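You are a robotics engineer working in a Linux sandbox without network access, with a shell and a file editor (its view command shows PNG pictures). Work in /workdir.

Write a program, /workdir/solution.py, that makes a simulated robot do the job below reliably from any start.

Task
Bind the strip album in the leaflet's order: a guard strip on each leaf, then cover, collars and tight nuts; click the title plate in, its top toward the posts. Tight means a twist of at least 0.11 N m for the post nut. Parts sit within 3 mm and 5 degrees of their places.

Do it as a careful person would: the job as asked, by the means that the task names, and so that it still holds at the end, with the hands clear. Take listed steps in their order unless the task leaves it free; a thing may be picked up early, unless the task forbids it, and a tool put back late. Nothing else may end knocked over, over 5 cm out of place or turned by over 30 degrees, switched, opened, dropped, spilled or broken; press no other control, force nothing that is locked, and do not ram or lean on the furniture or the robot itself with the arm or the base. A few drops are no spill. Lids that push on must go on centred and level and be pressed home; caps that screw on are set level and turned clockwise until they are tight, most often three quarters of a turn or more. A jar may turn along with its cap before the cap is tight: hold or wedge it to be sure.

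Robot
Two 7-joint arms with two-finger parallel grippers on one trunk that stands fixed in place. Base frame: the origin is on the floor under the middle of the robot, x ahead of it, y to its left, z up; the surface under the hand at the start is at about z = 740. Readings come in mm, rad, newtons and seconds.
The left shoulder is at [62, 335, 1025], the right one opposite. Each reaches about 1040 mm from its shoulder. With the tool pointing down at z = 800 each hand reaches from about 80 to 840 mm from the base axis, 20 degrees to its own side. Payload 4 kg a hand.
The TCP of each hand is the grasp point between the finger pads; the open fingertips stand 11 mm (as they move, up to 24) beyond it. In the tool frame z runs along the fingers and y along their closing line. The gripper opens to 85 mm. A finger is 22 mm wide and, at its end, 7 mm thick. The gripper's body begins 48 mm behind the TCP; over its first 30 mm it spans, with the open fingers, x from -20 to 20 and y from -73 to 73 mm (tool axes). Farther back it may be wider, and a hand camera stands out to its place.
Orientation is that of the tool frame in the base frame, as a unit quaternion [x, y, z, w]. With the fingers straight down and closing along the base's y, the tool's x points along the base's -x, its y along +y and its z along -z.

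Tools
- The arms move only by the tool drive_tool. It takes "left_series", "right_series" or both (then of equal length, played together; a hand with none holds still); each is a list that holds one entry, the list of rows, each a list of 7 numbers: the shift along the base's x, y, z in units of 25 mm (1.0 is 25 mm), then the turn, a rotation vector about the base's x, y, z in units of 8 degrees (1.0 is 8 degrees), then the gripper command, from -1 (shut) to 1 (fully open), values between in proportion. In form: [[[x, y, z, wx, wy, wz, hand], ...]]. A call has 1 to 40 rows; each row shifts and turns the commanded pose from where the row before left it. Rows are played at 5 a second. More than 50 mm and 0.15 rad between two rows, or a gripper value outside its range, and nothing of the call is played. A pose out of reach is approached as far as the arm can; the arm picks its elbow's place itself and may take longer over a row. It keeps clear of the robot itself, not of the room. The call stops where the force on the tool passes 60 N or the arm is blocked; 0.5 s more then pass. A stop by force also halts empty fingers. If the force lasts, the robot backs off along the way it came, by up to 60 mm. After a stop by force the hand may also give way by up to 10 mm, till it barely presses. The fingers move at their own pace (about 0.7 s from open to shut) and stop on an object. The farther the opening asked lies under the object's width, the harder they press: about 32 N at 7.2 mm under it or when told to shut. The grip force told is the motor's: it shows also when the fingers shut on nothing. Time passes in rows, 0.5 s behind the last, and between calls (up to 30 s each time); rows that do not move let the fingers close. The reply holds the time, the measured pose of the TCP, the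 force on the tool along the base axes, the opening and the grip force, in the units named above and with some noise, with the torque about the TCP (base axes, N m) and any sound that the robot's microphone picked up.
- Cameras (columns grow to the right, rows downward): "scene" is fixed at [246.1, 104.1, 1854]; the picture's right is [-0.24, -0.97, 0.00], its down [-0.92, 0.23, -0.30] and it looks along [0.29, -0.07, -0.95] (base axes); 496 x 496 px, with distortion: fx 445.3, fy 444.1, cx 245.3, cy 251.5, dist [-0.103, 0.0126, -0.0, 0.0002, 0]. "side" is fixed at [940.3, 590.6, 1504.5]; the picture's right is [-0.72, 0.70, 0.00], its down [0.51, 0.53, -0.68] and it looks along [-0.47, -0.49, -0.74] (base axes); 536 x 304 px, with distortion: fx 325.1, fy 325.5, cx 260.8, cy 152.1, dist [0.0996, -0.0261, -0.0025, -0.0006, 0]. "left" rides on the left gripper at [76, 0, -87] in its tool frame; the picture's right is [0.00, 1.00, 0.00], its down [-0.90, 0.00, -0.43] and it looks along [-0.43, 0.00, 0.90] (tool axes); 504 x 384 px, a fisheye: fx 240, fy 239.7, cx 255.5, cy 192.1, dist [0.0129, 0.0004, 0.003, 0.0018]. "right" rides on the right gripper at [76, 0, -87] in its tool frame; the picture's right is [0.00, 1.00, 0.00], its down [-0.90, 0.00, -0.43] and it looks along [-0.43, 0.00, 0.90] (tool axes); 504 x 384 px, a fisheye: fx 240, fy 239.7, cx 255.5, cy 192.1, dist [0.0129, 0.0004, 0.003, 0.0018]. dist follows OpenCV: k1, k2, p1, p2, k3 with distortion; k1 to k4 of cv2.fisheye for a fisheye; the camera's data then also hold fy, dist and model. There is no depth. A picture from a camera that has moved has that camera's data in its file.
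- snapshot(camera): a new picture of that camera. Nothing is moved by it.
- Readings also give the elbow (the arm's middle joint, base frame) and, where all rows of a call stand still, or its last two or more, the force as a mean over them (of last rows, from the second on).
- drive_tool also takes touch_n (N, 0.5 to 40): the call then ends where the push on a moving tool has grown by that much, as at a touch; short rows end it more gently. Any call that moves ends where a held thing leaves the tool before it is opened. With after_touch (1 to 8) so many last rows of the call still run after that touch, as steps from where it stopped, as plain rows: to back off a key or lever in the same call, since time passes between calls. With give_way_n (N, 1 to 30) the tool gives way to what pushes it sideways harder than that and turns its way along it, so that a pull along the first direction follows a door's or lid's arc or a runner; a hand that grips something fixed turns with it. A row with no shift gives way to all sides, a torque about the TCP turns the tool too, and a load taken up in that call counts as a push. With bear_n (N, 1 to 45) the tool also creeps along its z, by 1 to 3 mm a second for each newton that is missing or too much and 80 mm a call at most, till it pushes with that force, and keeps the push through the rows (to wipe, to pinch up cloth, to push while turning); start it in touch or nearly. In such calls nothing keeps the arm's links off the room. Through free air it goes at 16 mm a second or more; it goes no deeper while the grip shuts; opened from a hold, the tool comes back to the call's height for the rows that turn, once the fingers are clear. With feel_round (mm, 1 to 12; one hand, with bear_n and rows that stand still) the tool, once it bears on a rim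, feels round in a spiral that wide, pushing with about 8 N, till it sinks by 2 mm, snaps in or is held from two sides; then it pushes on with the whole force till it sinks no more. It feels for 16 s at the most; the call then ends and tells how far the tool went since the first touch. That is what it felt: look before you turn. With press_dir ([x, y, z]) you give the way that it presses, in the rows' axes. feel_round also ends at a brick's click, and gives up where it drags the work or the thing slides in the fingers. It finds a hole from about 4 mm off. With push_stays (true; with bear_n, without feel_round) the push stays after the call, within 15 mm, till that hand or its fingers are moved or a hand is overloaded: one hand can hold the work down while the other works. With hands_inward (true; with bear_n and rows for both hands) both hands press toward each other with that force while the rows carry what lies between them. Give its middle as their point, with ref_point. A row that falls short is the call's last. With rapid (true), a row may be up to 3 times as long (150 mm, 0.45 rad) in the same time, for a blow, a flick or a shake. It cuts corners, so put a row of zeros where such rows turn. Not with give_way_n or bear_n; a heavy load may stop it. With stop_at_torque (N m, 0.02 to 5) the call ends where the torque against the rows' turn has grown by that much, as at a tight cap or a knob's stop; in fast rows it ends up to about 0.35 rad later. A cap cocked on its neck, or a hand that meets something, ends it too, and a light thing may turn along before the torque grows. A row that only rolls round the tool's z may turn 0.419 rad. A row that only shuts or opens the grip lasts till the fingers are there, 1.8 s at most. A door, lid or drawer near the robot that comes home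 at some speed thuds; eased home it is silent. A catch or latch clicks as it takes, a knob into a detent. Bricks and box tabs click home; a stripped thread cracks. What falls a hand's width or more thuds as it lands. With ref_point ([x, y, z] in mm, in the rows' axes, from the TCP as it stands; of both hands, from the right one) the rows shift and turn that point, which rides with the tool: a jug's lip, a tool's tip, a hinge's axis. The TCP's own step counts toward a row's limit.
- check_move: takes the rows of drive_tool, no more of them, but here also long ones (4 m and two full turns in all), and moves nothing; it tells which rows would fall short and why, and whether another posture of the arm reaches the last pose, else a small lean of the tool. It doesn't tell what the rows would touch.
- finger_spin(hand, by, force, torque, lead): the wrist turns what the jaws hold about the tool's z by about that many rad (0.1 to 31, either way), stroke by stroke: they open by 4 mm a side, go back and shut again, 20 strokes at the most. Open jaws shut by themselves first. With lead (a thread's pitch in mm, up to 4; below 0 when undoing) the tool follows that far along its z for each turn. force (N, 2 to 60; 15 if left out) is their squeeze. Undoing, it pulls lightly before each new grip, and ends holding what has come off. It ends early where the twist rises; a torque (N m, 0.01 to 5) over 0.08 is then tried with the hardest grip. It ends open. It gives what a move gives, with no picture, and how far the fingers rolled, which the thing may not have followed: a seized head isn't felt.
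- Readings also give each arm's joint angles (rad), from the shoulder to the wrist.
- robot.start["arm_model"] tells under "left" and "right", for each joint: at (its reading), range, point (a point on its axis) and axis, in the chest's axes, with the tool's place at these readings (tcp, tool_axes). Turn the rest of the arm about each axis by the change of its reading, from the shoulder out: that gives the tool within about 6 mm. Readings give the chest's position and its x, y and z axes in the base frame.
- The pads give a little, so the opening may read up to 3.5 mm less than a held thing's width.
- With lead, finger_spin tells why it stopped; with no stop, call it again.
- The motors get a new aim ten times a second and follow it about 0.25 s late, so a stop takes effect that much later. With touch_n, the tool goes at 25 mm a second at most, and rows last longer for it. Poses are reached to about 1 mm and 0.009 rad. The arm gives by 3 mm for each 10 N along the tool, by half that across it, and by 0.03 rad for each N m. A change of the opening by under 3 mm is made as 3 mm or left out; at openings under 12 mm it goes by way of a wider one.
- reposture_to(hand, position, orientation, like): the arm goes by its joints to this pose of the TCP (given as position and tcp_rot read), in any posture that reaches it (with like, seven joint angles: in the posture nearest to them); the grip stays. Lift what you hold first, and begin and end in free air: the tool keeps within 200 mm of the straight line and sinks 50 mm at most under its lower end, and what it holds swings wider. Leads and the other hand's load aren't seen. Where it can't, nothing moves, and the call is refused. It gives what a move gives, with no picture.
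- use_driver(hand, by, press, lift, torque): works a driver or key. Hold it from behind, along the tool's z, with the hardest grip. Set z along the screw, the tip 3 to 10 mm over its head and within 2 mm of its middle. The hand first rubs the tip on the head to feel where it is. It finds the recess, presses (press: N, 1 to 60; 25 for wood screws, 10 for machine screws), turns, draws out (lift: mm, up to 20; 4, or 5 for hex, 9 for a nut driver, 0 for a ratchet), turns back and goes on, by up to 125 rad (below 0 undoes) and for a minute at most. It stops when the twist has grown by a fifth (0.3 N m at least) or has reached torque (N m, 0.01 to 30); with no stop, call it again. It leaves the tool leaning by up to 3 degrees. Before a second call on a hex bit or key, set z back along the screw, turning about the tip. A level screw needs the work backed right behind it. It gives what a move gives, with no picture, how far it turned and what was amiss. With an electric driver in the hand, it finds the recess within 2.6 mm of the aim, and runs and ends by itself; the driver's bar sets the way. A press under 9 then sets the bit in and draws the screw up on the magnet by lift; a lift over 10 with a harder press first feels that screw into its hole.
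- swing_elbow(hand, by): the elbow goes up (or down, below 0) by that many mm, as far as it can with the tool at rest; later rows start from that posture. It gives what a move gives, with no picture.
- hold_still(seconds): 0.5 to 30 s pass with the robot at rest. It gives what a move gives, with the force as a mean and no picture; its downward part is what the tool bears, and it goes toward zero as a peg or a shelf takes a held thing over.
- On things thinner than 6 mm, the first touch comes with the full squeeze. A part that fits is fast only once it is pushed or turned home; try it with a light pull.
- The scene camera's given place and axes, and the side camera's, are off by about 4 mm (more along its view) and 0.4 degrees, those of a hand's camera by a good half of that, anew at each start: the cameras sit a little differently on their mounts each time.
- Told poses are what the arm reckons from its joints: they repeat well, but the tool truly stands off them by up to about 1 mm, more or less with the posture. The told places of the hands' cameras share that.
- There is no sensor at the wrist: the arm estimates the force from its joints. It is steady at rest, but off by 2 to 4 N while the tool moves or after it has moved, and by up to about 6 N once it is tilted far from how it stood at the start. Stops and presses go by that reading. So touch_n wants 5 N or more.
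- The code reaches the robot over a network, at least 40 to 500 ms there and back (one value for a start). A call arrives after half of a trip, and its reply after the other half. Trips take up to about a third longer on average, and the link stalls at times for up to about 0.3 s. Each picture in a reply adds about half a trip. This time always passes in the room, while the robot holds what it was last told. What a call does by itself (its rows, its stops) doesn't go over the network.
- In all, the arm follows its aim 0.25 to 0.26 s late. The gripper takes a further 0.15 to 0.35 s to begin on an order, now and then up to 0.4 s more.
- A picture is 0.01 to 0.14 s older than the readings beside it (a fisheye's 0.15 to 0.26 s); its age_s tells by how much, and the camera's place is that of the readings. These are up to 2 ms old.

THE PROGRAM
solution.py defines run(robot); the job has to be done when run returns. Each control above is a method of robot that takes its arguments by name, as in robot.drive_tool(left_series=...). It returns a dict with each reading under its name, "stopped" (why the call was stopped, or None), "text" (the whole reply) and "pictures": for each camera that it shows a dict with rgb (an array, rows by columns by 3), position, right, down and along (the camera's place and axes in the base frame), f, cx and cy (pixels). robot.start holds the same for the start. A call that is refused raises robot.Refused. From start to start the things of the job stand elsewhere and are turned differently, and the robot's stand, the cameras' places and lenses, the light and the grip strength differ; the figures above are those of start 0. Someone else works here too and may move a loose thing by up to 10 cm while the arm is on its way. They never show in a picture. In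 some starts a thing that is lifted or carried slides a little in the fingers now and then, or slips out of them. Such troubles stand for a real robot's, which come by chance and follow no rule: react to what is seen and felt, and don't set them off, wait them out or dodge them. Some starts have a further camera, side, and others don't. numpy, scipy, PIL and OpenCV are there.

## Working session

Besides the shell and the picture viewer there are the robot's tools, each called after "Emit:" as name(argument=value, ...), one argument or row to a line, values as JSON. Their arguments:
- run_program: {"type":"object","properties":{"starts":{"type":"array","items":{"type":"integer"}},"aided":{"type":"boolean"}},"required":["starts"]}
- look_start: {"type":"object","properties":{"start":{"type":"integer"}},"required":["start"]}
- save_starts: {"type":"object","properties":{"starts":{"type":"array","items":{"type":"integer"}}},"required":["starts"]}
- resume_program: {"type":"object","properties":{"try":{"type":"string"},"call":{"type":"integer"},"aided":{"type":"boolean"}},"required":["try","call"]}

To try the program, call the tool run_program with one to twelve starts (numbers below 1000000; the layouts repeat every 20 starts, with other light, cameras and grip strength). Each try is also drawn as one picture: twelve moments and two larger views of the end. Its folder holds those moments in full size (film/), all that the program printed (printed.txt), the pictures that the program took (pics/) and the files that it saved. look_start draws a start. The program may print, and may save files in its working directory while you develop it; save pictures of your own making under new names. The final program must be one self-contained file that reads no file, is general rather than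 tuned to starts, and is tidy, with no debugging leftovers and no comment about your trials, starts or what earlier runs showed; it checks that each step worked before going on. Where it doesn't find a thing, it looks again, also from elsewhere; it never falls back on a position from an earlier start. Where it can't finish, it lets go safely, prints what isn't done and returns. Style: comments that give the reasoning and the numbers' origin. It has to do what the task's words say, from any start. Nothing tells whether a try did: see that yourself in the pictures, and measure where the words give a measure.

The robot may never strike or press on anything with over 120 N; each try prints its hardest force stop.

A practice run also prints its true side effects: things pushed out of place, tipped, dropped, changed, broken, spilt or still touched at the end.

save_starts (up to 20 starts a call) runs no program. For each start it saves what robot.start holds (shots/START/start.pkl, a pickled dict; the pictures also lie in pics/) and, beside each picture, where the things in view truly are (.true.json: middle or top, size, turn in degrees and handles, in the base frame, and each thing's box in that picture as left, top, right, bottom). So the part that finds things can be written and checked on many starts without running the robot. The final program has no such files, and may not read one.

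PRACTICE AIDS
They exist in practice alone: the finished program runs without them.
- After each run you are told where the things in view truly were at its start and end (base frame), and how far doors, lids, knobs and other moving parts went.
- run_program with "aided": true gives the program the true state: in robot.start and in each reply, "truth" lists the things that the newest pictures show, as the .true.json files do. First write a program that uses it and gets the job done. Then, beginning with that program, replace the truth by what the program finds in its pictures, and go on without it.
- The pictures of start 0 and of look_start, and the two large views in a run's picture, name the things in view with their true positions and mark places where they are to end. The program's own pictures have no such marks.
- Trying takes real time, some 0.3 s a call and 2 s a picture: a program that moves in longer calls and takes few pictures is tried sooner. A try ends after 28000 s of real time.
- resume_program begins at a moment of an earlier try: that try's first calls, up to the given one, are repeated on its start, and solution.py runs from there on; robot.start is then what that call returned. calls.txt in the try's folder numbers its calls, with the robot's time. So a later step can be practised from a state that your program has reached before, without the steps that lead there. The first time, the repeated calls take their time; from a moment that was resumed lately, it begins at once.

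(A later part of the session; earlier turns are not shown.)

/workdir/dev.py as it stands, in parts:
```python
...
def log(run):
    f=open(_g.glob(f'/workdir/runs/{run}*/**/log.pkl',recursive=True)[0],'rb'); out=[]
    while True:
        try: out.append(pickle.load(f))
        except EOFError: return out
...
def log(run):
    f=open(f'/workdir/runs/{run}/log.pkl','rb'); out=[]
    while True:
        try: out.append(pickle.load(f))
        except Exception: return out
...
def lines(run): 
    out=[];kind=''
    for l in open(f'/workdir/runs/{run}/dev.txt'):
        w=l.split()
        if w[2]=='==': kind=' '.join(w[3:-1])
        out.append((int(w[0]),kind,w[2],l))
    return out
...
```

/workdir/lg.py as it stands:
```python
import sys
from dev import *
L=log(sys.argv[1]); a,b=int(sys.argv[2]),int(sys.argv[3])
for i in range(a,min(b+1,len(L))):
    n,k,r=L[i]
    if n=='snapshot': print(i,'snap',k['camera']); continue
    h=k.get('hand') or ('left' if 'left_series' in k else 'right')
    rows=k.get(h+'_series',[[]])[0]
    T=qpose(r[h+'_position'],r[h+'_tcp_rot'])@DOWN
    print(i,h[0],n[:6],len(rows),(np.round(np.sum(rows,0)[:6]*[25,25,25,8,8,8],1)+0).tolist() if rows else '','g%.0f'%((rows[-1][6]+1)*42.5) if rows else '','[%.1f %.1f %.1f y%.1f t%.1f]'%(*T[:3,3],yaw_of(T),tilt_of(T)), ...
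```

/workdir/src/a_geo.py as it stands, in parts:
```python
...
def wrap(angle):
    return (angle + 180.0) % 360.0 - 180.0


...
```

```bash
cd /workdir && cat > q.py <<'E'
import glob,sys,re
for f in sorted(glob.glob(f'runs/{sys.argv[1]}_start*/dev.txt')):
    out=''
    for l in open(f):
        w=l.split()
        if w[2]=='==' and 'nut' in l: out+='\n'+f[9:-8]+' @'+w[0]
        if w[2]=='rise' and w[3]=='nut': out+=' r'+w[6]
        if w[2]=='quarter': out+=(' | ' if w[3]=='0' else ' ')+w[4]
        if w[2]=='track' and out:
            v=[float(x) for x in re.findall(r'-?\d+\.?\d*',l.split('track')[1])]
            if abs(v[5])>2: out+=' (turn %.0f)'%v[5]
    if out: print(out)
E
python q.py 021; python q.py 014; grep quarter runs/021_start1/dev.txt | cut -c1-140 | head -30
```

```text
start1 @400 r4.3 | 2.5 | 1.8 r2.0
start1 @458 r4.2 | 0.8 0.1 0.2 0.2 | 0.4 0.4 0.4 0.2 | 0.4 0.0 0.2 2.2 | 4.2 r-0.7

start10 @424 (turn -2) (turn -2) r-3.7 r8.6
start10 @453 r0.3 r-0.6 r8.2
start10 @480 r4.6 r-4.4 r8.8
start10 @543 r1.4 r0.2 r5.4
start10 @566
start10 @634
start10 @680
start10 @719
start10 @769
start10 @815
start10 @855
start10 @903

start116 @400 r3.4 | 0.1 0.0 0.1 0.2 | 0.0 0.2 0.2 0.4 | 0.2 0.1 0.3 0.1 | 0.4 0.1 0.0 3.0 | 4.2 r-0.6
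start116 @480 r3.9 | 0.3 0.2 0.4 0.2 | 0.3 0.3 0.2 0.3 | 0.1 0.2 0.2 2.1 | 3.6 r-0.1

start148 @392 r4.2 | 0.3 0.1 0.2 0.2 | 0.2 0.2 0.2 0.1 | 0.1 0.3 0.4 0.7 | 4.0 | 3.7 r0.2
start148 @473 r4.8 | 0.3 0.2 0.2 0.1 | 0.2 0.0 0.1 1.7 | 2.8 r-0.1 (turn -2)

start171 @411 r4.1 | 2.0 | 1.4 0.4 0.4 0.3 | 0.6 0.3 0.2 0.4 | 0.5 0.4 1.8 | 4.2 (turn -10) r1.5
start171 @493 r6.2 | 2.7 | 1.4 0.6 0.4 0.2 | 0.6 0.4 1.6 | 3.7 (turn -10) r1.0 (turn -3)

start19 @390 r3.5 | 0.3 0.3 0.4 0.2 | 0.2 0.3 0.2 0.2 | 0.3 0.3 0.2 0.4 | 0.0 0.5 0.2 1.2 | 3.8 | 3.0 (turn 2) r2.1
start19 @489 r6.5 | 0.3 0.4 0.5 0.2 | 0.6 -0.1 0.3 2.2 | 3.8 r-0.0 (turn -2)

start7 @424 r5.1 | 0.2 0.2 0.2 0.3 | 0.1 0.3 0.3 2.0 | 4.1 (turn -2) r0.7
start7 @495 r7.3 | 0.5 0.1 0.2 0.2 | 0.0 0.3 0.2 2.1 | 4.1 r1.9

start10 @409 r2.5 r0.2
start10 @459
start10 @476
start10 @477
start10 @479
start10 @480
start10 @482
start10 @483

start15 @570 r3.9 (turn -3) r-0.0
start15 @616 r4.3 (turn 3) r-0.1

start2 @415
start2 @430 r3.9 (turn -5) r-0.2
start2 @473 r3.6 r-0.1 (turn -9) r0.5

start3 @449 r5.1 (turn 4) r1.1
start3 @500 r5.6 r1.8

start4 @437 r5.5 (turn 5) r0.8
start4 @488 r3.4 r0.1
start4 @539
start4 @556
start4 @557
start4 @559
start4 @560
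start4 @562
start4 @563

start5 @404 r3.9 (turn -3) r-0.1
start5 @449 r3.5 r-0.0 r-0.3

start6 @426 r5.2 (turn -4) r1.2
start6 @476 r4.6 (turn 6) r0.8

start8 @438 r4.1 (turn -17) r-0.7 r1.0
start8 @488
start8 @511
start8 @513
start8 @515
start8 @516
start8 @518
start8 @520
start8 @522
447 960s   quarter 0 2.5 [1.1 -1.0 4.5 -0.1 0.1 -0.1] [-3.0, -3.6, 10.5] 0.07 33.7 snap
453 970s   quarter 0 1.8 [0.4 -0.8 4.9 0.0 0.2 0.1] [-4.5, -1.9, 10.7] 0.04 33.8 snap
501 1106s   quarter 0 0.8 [-0.1 -0.3 6.0 -0.2 0.3 -0.0] [0.1, 1.7, 9.2] 0.03 34.2 
502 1108s   quarter 1 0.1 [0.4 -0.7 5.9 -0.4 0.2 -0.1] [-1.3, 4.4, 7.6] 0.03 34.2 
503 1110s   quarter 2 0.2 [1.3 -0.8 5.7 -0.3 0.1 0.0] [-1.3, 3.8, 9.3] 0.13 33.8 
504 1112s   quarter 3 0.2 [1.3 0.0 5.5 -0.1 -0.3 0.2] [0.8, 2.2, 6.9] -0.03 34.2 
510 1128s   quarter 0 0.4 [-0.0 0.2 6.1 0.3 0.2 0.1] [-3.4, 0.8, 9.3] 0.15 33.4 
511 1130s   quarter 1 0.4 [-0.7 -0.4 5.7 -0.0 0.1 0.3] [-2.1, 1.6, 9.5] 0.02 34.1 
512 1132s   quarter 2 0.4 [0.5 -1.0 5.3 -0.4 0.0 0.3] [0.7, 0.9, 8.2] 0.0 34.0 
513 1134s   quarter 3 0.2 [1.5 -0.7 5.1 -0.3 0.0 0.2] [1.2, -1.3, 8.1] 0.09 33.4 
520 1151s   quarter 0 0.4 [0.3 0.3 6.2 -0.1 0.3 -0.2] [0.9, 0.9, 10.8] 0.08 33.6 
521 1153s   quarter 1 0.0 [-0.4 0.3 6.2 -0.2 0.2 -0.2] [0.3, 3.3, 8.9] -0.04 33.9 
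522 1155s   quarter 2 0.2 [-0.4 -0.4 6.0 -0.3 -0.1 -0.1] [1.3, 1.7, 8.6] -0.02 33.6 
523 1157s   quarter 3 2.2 [-0.0 -0.5 3.8 -0.2 -0.1 -0.1] [2.2, -1.5, 4.0] 0.03 33.6 
529 1173s   quarter 0 4.2 [-0.2 0.8 2.7 -0.1 -0.2 0.2] [2.2, -0.3, 3.8] 0.14 33.4 
```

```bash
cd /workdir && python lg.py 021_start1 411 458 | cut -c1-170; echo; python lg.py 021_start1 497 532 | cut -c1-170
```

```text
411 snap right
412 r drive_ 2 [-0.2, -0.3, -2.4, 0.0, 0.0, 0.0] g13 [478.1 -126.9 833.7 y-15.5 t0.0] [1.3, 1.5, -0.4] 0.26 gap 20.4 26.3    
413 r drive_ 16 [0.0, 0.0, -14.0, 0.0, 0.0, 0.0] g13 [478.8 -126.8 829.2 y-15.5 t0.1] [0.6, 1.1, 0.5] 0.13 gap 20.4 26.2 stopped in row 10 (right hand): the force on the 
414 r drive_ 21 [0.0, 0.0, -3.0, 0.0, 0.0, 0.0] g13 [478.2 -126.5 829.1 y-15.5 t0.1] [0.5, 1.2, 4.9] 0.15 gap 20.4 26.3    
415 r drive_ 37 [0.2, 0.1, 0.0, 0.5, -0.1, -276.0] g13 [478.0 -126.1 828.3 y68.7 t0.1] [0.9, 0.7, 3.8] 0.23 gap 20.4 26.3    
416 r drive_ 2 [0.0, 0.0, 2.4, 0.0, 0.0, 0.0] g13 [477.8 -126.1 828.4 y68.7 t0.1] [1.1, 1.0, -1.7] 0.2 gap 20.4 26.8    
417 r drive_ 2 [0.0, 0.0, 0.0, 0.0, 0.0, 0.0] g34 [477.9 -126.1 829.4 y68.7 t0.1] [0.9, 1.8, 0.3] 0.15 gap 33.6 0.1    
418 r drive_ 2 [0.0, 0.0, 21.4, 0.0, 0.0, 0.0] g34 [477.4 -127.0 851.5 y68.7 t0.1] [-0.3, 2.2, -0.5] -0.01 gap 33.6 0.1    
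419 r drive_ 2 [1.6, 0.3, -1.5, -0.1, 0.0, -0.2] g34 [479.6 -126.1 849.6 y68.2 t0.0] [0.5, 1.9, -2.0] 0.08 gap 33.6 0.0    
420 r drive_ 16 [-0.7, -0.2, 0.1, 0.0, 0.1, 81.6] g85 [478.7 -125.8 849.7 y149.7 t0.2] [1.2, 0.3, -0.8] -0.13 gap 85.2 0.2    
421 snap right
422 r drive_ 30 [-1.5, 0.1, -6.1, 0.0, 0.0, 194.8] g30 [475.8 -126.1 843.8 y-15.2 t0.2] [0.4, 0.8, 0.0] 0.18 gap 30.4 0.0    
423 r drive_ 5 [0.5, -0.1, -15.0, 0.0, 0.0, 0.0] g30 [476.5 -126.2 828.3 y-15.2 t0.2] [0.9, 1.1, -0.8] 0.25 gap 30.4 0.0    
424 r drive_ 2 [0.0, 0.0, 0.0, 0.0, 0.0, 0.0] g30 [476.6 -126.1 828.5 y-15.2 t0.0] [0.9, 1.0, -0.8] 0.26 gap 30.4 0.0    
425 r drive_ 2 [0.0, 0.0, 0.0, 0.0, 0.0, 0.0] g18 [476.6 -126.2 828.5 y-15.2 t0.1] [0.5, 0.6, -0.6] 0.24 gap 20.4 9.2    
426 r drive_ 15 [0.2, -0.1, -0.5, 0.0, 0.0, -276.0] g18 [476.7 -126.2 828.0 y68.8 t0.0] [0.9, 1.5, -1.0] -0.2 gap 20.4 8.7    
427 r drive_ 2 [0.0, 0.0, 0.0, 0.0, 0.0, 0.0] g30 [476.7 -126.2 828.0 y68.8 t0.0] [0.5, 2.1, -1.3] -0.15 gap 30.0 0.2    
428 r drive_ 13 [0.0, 0.0, 0.0, 0.0, 0.0, 276.0] g30 [476.8 -126.3 828.4 y-15.3 t0.2] [0.8, 1.6, -0.2] 0.01 gap 30.0 0.0    
429 r drive_ 2 [0.0, 0.0, 0.0, 0.0, 0.0, 0.0] g18 [476.5 -126.7 828.1 y-15.4 t0.1] [0.7, 1.8, 0.0] -0.07 gap 20.8 9.9    
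430 r drive_ 15 [0.1, 0.0, -0.7, 0.0, 0.0, -276.0] g18 [476.8 -126.1 827.3 y68.5 t0.3] [0.7, 1.7, -0.2] -0.1 gap 20.4 8.9    
431 r drive_ 2 [0.0, 0.0, 0.0, 0.0, 0.0, 0.0] g30 [476.9 -126.0 827.2 y68.7 t0.3] [0.5, 1.2, 0.4] 0.05 gap 30.0 0.0    
432 r drive_ 13 [0.0, 0.0, 0.0, 0.0, 0.0, 276.0] g30 [476.7 -126.8 827.9 y-15.1 t0.2] [0.2, 1.6, -1.1] 0.27 gap 30.0 0.0    
433 r drive_ 2 [0.0, 0.0, 0.0, 0.0, 0.0, 0.0] g18 [476.5 -127.1 828.0 y-15.3 t0.1] [-0.8, -1.4, 0.0] 0.26 gap 20.8 9.5    
434 r drive_ 15 [0.1, 0.2, -0.7, -0.1, 0.0, -276.1] g18 [476.5 -126.2 826.0 y68.5 t0.1] [0.4, 1.0, 0.5] 0.09 gap 20.4 8.5    
435 r drive_ 2 [0.0, 0.0, 0.0, 0.0, 0.0, 0.0] g30 [476.9 -126.0 827.2 y68.7 t0.1] [0.4, 0.2, 0.5] 0.03 gap 30.0 0.0    
436 r drive_ 13 [0.0, 0.0, 0.0, 0.0, 0.0, 276.0] g30 [477.1 -126.5 827.0 y-15.6 t0.3] [1.0, 0.7, -0.2] 0.22 gap 30.0 0.0    
437 r drive_ 2 [0.0, 0.0, 0.0, 0.0, 0.0, 0.0] g18 [477.0 -126.7 826.9 y-15.7 t0.3] [-1.0, -1.4, 0.6] 0.17 gap 20.8 9.4    
438 r drive_ 15 [0.0, 0.1, -0.6, -0.1, -0.1, -275.9] g18 [476.7 -125.7 826.4 y68.5 t0.1] [0.6, 1.6, -0.1] 0.16 gap 20.4 9.5    
439 r drive_ 2 [0.0, 0.0, 0.0, 0.0, 0.0, 0.0] g30 [476.7 -125.8 826.3 y68.5 t0.1] [2.0, 0.4, -0.8] 0.13 gap 30.0 0.1    
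440 r drive_ 13 [0.0, 0.0, 0.0, 0.0, 0.0, 276.0] g30 [477.6 -126.0 826.0 y-15.2 t0.1] [0.7, 1.1, -0.3] 0.12 gap 30.0 0.2    
441 r drive_ 2 [0.0, 0.0, 0.0, 0.0, 0.0, 0.0] g18 [476.9 -126.6 826.2 y-15.3 t0.3] [2.8, -0.1, 0.0] 0.08 gap 20.8 9.8    
442 r drive_ 15 [-0.2, -0.1, -0.5, 0.0, 0.0, -276.0] g18 [476.4 -126.7 825.9 y68.7 t0.2] [1.1, 1.4, -0.7] 0.01 gap 20.4 9.3    
443 r drive_ 2 [0.0, 0.0, 0.0, 0.0, 0.0, 0.0] g30 [477.0 -125.7 825.2 y68.7 t0.2] [0.9, 2.1, -1.3] 0.2 gap 30.0 0.1    
444 r drive_ 13 [0.0, 0.0, 0.0, 0.0, 0.0, 276.0] g30 [477.3 -126.3 825.9 y-15.4 t0.1] [1.3, 1.8, -0.9] 0.05 gap 30.0 0.2    
445 r drive_ 2 [0.0, 0.0, 0.0, 0.0, 0.0, 0.0] g0 [477.0 -127.1 825.9 y-15.5 t0.1] [0.1, -0.8, 0.3] 0.01 gap 20.8 33.3    
446 r drive_ 3 [-0.1, 0.0, -7.1, 0.0, 0.0, 0.0] g0 [477.1 -126.9 825.7 y-15.6 t0.3] [-1.7, -3.8, 14.2] 0.03 gap 20.8 33.5    
447 r drive_ 4 [0.0, 0.0, 0.0, 0.0, 0.0, -69.0] g0 [476.2 -127.5 823.2 y-84.4 t0.1] [-3.0, -3.6, 10.5] 0.07 gap 20.4 33.7    
448 r drive_ 2 [0.0, 0.0, 4.5, 0.0, 0.0, 0.0] g0 [476.2 -127.4 823.2 y-84.4 t0.1] [-0.5, -2.1, 0.8] 0.07 gap 20.4 33.7    
449 r drive_ 2 [0.0, 0.0, 0.0, 0.0, 0.0, 0.0] g30 [476.6 -126.3 823.1 y-84.4 t0.2] [1.1, 1.5, -0.3] 0.15 gap 30.4 0.1    
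450 r drive_ 10 [0.0, 0.0, 1.9, 0.0, 0.0, 69.0] g30 [477.1 -126.4 825.0 y-15.4 t0.1] [0.9, 1.1, -0.3] 0.05 gap 30.4 0.1    
451 r drive_ 2 [0.0, 0.0, 0.0, 0.0, 0.0, 0.0] g0 [476.9 -126.4 824.9 y-15.4 t0.2] [0.7, 0.3, 0.9] 0.06 gap 20.8 33.8    
452 r drive_ 3 [0.0, 0.1, -7.0, 0.0, 0.0, 0.0] g0 [477.1 -126.4 824.8 y-15.4 t0.1] [-2.4, -1.5, 14.5] 0.04 gap 20.8 33.6    
453 r drive_ 4 [0.0, 0.0, 0.0, 0.0, 0.0, -69.0] g0 [476.4 -126.7 823.0 y-84.2 t0.2] [-4.5, -1.9, 10.7] 0.04 gap 20.4 33.8    
454 r drive_ 2 [0.0, 0.0, 4.9, 0.0, 0.0, 0.0] g0 [476.4 -126.6 823.1 y-84.2 t0.1] [-1.0, 1.1, 0.7] 0.03 gap 20.4 33.9    
455 r drive_ 2 [0.0, 0.0, 0.0, 0.0, 0.0, 0.0] g30 [476.4 -126.6 823.1 y-84.2 t0.1] [-1.0, 1.3, 0.6] 0.05 gap 30.4 0.1    
456 r drive_ 2 [0.0, 0.0, 27.0, 0.0, 0.0, 0.0] g30 [476.9 -126.6 849.6 y-84.2 t0.1] [1.7, 1.2, -1.4] -0.1 gap 30.4 0.1    
457 r drive_ 12 [0.1, 0.1, 0.1, 0.0, 0.0, 54.2] g85 [476.9 -126.1 850.4 y-30.0 t0.3] [1.0, 1.0, -0.4] 0.02 gap 85.2 0.1    
458 snap right

497 l drive_ 2 [0.0, 0.0, 0.0, 0.0, 0.0, 0.0] g30 [528.8 -41.1 826.2 y3.2 t0.3] [0.1, 1.3, -0.5] -0.02 gap 30.0 0.1    
498 l drive_ 13 [0.0, 0.0, 0.0, 0.0, 0.0, 276.0] g30 [528.8 -41.0 826.2 y-80.9 t0.2] [0.9, -1.2, 1.6] -0.01 gap 30.0 0.0    
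499 l drive_ 2 [0.0, 0.0, 0.0, 0.0, 0.0, 0.0] g0 [529.5 -40.8 826.1 y-80.9 t0.1] [3.6, -0.1, 1.0] 0.02 gap 20.4 34.1    
500 l drive_ 3 [0.1, 0.0, -7.0, 0.1, 0.0, 0.0] g0 [529.6 -40.9 826.0 y-81.0 t0.3] [0.4, 1.7, 10.3] 0.0 gap 20.8 34.3    
501 l drive_ 4 [0.0, 0.0, 0.0, 0.0, 0.0, -69.0] g0 [528.9 -40.6 825.2 y-149.8 t0.3] [0.1, 1.7, 9.2] 0.03 gap 20.4 34.2    
502 l drive_ 4 [0.0, 0.0, 0.0, 0.0, 0.0, -69.0] g0 [529.1 -40.1 825.1 y141.1 t0.5] [-1.3, 4.4, 7.6] 0.03 gap 20.4 34.2    
503 l drive_ 4 [0.0, 0.0, 0.0, 0.0, 0.0, -69.0] g0 [530.2 -39.9 824.9 y72.2 t0.4] [-1.3, 3.8, 9.3] 0.13 gap 20.4 33.8    
504 l drive_ 4 [0.0, 0.0, 0.0, 0.0, 0.0, -69.0] g0 [530.3 -40.8 824.7 y3.3 t0.4] [0.8, 2.2, 6.9] -0.03 gap 20.4 34.2    
505 l drive_ 3 [0.0, 0.0, 5.5, 0.0, 0.0, 0.0] g0 [529.9 -40.3 824.8 y3.3 t0.2] [2.3, 1.8, -0.3] -0.03 gap 20.4 33.7    
506 l drive_ 2 [0.0, 0.0, 0.0, 0.0, 0.0, 0.0] g30 [529.3 -40.5 825.0 y3.3 t0.2] [0.0, 0.1, -1.5] 0.01 gap 30.4 0.1    
507 l drive_ 36 [0.0, 0.0, 0.9, 0.0, 0.0, 276.0] g30 [529.2 -41.0 824.9 y-80.6 t0.4] [0.8, 0.1, -0.1] -0.06 gap 30.4 0.1    
508 l drive_ 2 [0.0, 0.0, 0.0, 0.0, 0.0, 0.0] g0 [528.9 -41.1 825.1 y-80.7 t0.4] [-1.0, 0.3, 0.3] -0.08 gap 20.4 34.4    
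509 l drive_ 3 [-0.1, 0.0, -6.7, 0.0, -0.1, -0.1] g0 [529.5 -41.4 825.1 y-80.7 t0.3] [-3.0, 2.6, 10.8] -0.07 gap 20.4 33.9    
510 l drive_ 4 [0.0, 0.0, 0.0, 0.0, 0.0, -69.0] g0 [529.1 -41.0 824.7 y-149.7 t0.3] [-3.4, 0.8, 9.3] 0.15 gap 20.4 33.4    
511 l drive_ 4 [0.0, 0.0, 0.0, 0.0, 0.0, -69.0] g0 [529.8 -41.0 824.3 y141.5 t0.1] [-2.1, 1.6, 9.5] 0.02 gap 20.4 34.1    
512 l drive_ 4 [0.0, 0.0, 0.0, 0.0, 0.0, -69.0] g0 [530.1 -40.7 823.9 y72.4 t0.4] [0.7, 0.9, 8.2] 0.0 gap 20.4 34.0    
513 l drive_ 4 [0.0, 0.0, 0.0, 0.0, 0.0, -69.0] g0 [530.5 -41.5 823.7 y3.3 t0.3] [1.2, -1.3, 8.1] 0.09 gap 20.4 33.4    
514 l drive_ 3 [0.0, 0.0, 5.1, 0.0, 0.0, 0.0] g0 [530.3 -41.4 823.7 y3.3 t0.3] [2.0, -1.4, 0.5] 0.06 gap 20.4 34.1    
515 l drive_ 2 [0.0, 0.0, 0.0, 0.0, 0.0, 0.0] g30 [528.8 -41.0 822.6 y3.3 t0.4] [0.8, 0.1, 0.4] 0.08 gap 30.4 0.1    
516 l drive_ 36 [0.0, 0.0, 1.3, 0.0, 0.0, 276.0] g30 [529.4 -40.7 823.5 y-80.3 t0.4] [2.0, -0.9, -1.6] -0.17 gap 30.4 0.0    
517 l drive_ 2 [-0.4, -0.2, 1.5, -0.2, 0.3, -0.5] g30 [528.6 -41.3 824.7 y-80.8 t0.4] [1.7, 0.8, -0.2] -0.01 gap 30.4 0.0    
518 l drive_ 2 [0.0, 0.0, 0.0, 0.0, 0.0, 0.0] g0 [529.1 -41.1 825.0 y-80.8 t0.4] [2.5, 0.9, 0.1] 0.02 gap 20.8 34.0    
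519 l drive_ 3 [0.1, 0.1, -6.9, 0.0, -0.1, 0.0] g0 [529.2 -41.1 824.6 y-80.8 t0.3] [-0.4, 3.4, 11.1] 0.02 gap 20.8 33.5    
520 l drive_ 4 [0.0, 0.0, 0.0, 0.0, 0.0, -69.0] g0 [528.9 -41.3 824.2 y-150.0 t0.3] [0.9, 0.9, 10.8] 0.08 gap 20.4 33.6    
521 l drive_ 4 [0.0, 0.0, 0.0, 0.0, 0.0, -69.0] g0 [529.1 -41.4 824.2 y141.0 t0.3] [0.3, 3.3, 8.9] -0.04 gap 20.4 33.9    
522 l drive_ 4 [0.0, 0.0, 0.0, 0.0, 0.0, -69.0] g0 [529.3 -41.4 824.0 y72.0 t0.3] [1.3, 1.7, 8.6] -0.02 gap 20.4 33.6    
523 l drive_ 4 [0.0, 0.0, 0.0, 0.0, 0.0, -69.0] g0 [529.0 -41.4 821.8 y3.1 t0.3] [2.2, -1.5, 4.0] 0.03 gap 20.8 33.6    
524 l drive_ 2 [0.0, 0.0, 3.8, 0.0, 0.0, 0.0] g0 [529.0 -41.3 821.9 y3.0 t0.2] [0.6, -1.9, -1.3] -0.01 gap 20.8 34.0    
525 l drive_ 2 [0.0, 0.0, 0.0, 0.0, 0.0, 0.0] g30 [529.1 -41.0 821.8 y3.0 t0.2] [0.6, -0.2, -0.8] -0.06 gap 29.6 0.0    
526 l drive_ 36 [0.0, 0.0, 2.7, 0.0, 0.0, 276.0] g30 [528.6 -41.2 825.4 y-80.8 t0.3] [0.9, -0.8, -0.1] 0.09 gap 29.6 0.1    
527 l drive_ 2 [0.0, 0.0, 0.0, 0.0, 0.0, 0.0] g0 [529.0 -41.0 824.5 y-80.8 t0.3] [0.4, -0.4, -0.4] 0.12 gap 20.8 33.8    
528 l drive_ 3 [0.1, 0.1, -7.3, -0.1, 0.0, 0.0] g0 [529.2 -41.1 824.4 y-80.8 t0.2] [-1.6, 2.1, 10.3] 0.11 gap 20.8 33.9    
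529 l drive_ 4 [0.0, 0.0, 0.0, 0.0, 0.0, -69.0] g0 [529.6 -41.5 820.2 y-149.6 t0.2] [2.2, -0.3, 3.8] 0.14 gap 20.4 33.4    
530 l drive_ 2 [0.0, 0.0, 2.7, 0.0, 0.0, 0.0] g0 [529.4 -41.2 820.3 y-149.6 t0.2] [3.4, -0.8, 0.6] 0.18 gap 20.4 33.6    
531 l drive_ 2 [0.0, 0.0, 0.0, 0.0, 0.0, 0.0] g30 [528.4 -40.7 820.3 y-150.1 t0.3] [0.9, -1.3, 0.3] 0.02 gap 30.4 0.0    
532 l drive_ 2 [0.0, 0.0, 29.8, 0.0, 0.0, 0.0] g30 [528.7 -40.3 850.2 y-150.1 t0.3] [0.5, -1.6, -1.0] -0.02 gap 30.4 0.0    
```

```bash
cd /workdir && cat > q2.py <<'E'
import sys
from dev import *
for run in sys.argv[1:]:
    L=log(run); print(run); prev=None
    for n,kind,what,l in lines(run):
        if what=='quarter':
            def yaw(i):
                t=[t for t in L[i][2].get('truth',[]) if 'back' in t.get('name','') or 'cover' in t.get('name','')]
                return t[0].get('yaw') if t else np.nan
            w=l.split(); d=wrap(yaw(n)-yaw(n-1))
            if float(w[4])>0.9 or abs(d)>0.5: print('  ',n,'q',w[3],'sink',w[4],'turn %.1f'%d,' '.join(w[11:16]))
E
python q2.py 021_start1 021_start7 021_start19 021_start116 021_start148 021_start171
```

```text
021_start1
   447 q 0 sink 2.5 turn 0.0 [-3.0, -3.6, 10.5] 0.07 33.7
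   453 q 0 sink 1.8 turn 0.0 [-4.5, -1.9, 10.7] 0.04 33.8
   523 q 3 sink 2.2 turn 0.0 [2.2, -1.5, 4.0] 0.03 33.6
   529 q 0 sink 4.2 turn 0.0 [2.2, -0.3, 3.8] 0.14 33.4
021_start7
   484 q 3 sink 2.0 turn 0.0 [0.7, 0.2, 5.4] 0.17 39.2
   490 q 0 sink 4.1 turn -1.0 [-3.1, -1.2, 5.7] 0.23 40.1
   557 q 3 sink 2.1 turn 0.0 [2.0, -0.9, 4.4] -0.05 40.4
   563 q 0 sink 4.1 turn 0.0 [2.2, -1.8, 3.5] 0.09 39.4
021_start19
   460 q 3 sink 1.2 turn 0.0 [0.2, -0.1, 10.7] 0.05 42.7
   466 q 0 sink 3.8 turn -24.0 [1.7, -0.8, 7.7] 0.37 42.3
   472 q 0 sink 3.0 turn -27.0 [2.6, -0.5, 7.2] 0.3 42.9
   552 q 3 sink 2.2 turn 0.0 [2.2, 1.6, 6.4] 0.26 42.4
   558 q 0 sink 3.8 turn 0.0 [1.4, 1.3, 6.5] 0.25 43.1
021_start116
   466 q 0 sink 0.4 turn 1.0 [-2.6, 2.4, 12.0] -0.22 39.7
   469 q 3 sink 3.0 turn -1.0 [1.6, 1.7, 5.6] -0.15 39.1
   475 q 0 sink 4.2 turn 0.0 [-1.8, 0.4, 6.0] -0.04 39.9
   545 q 3 sink 2.1 turn 0.0 [0.3, -1.6, 4.1] 0.06 40.4
   551 q 0 sink 3.6 turn -1.0 [-0.1, -0.6, 5.3] 0.19 39.6
021_start148
   437 q 2 sink 0.2 turn -1.0 [-5.6, -0.5, 11.1] 0.01 39.2
   462 q 0 sink 4.0 turn 0.0 [-1.1, -2.2, 7.5] 0.13 38.9
   468 q 0 sink 3.7 turn -1.0 [-3.2, -3.8, 6.1] 0.27 39.0
   535 q 3 sink 1.7 turn -1.0 [1.0, 0.6, 6.9] 0.28 38.9
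   541 q 0 sink 2.8 turn 0.0 [-0.1, 2.5, 6.2] 0.26 39.2
021_start171
   454 q 0 sink 2.0 turn 0.0 [-3.1, 0.8, 6.4] -0.19 30.9
   460 q 0 sink 1.4 turn 0.0 [-1.6, 0.3, 7.7] -0.16 30.7
   481 q 2 sink 1.8 turn 0.0 [-0.5, 4.0, 6.4] -0.05 30.8
   488 q 0 sink 4.2 turn -9.0 [-1.4, 2.3, 3.8] 0.04 30.7
   543 q 0 sink 2.7 turn 0.0 [-3.2, 2.1, 12.4] 0.01 30.5
   549 q 0 sink 1.4 turn 0.0 [-3.8, 1.6, 13.3] 0.01 30.7
   560 q 2 sink 1.6 turn 0.0 [-1.2, 3.2, 10.6] 0.17 30.8
   566 q 0 sink 3.7 turn -8.0 [-0.7, 0.6, 7.0] 0.14 30.4
```

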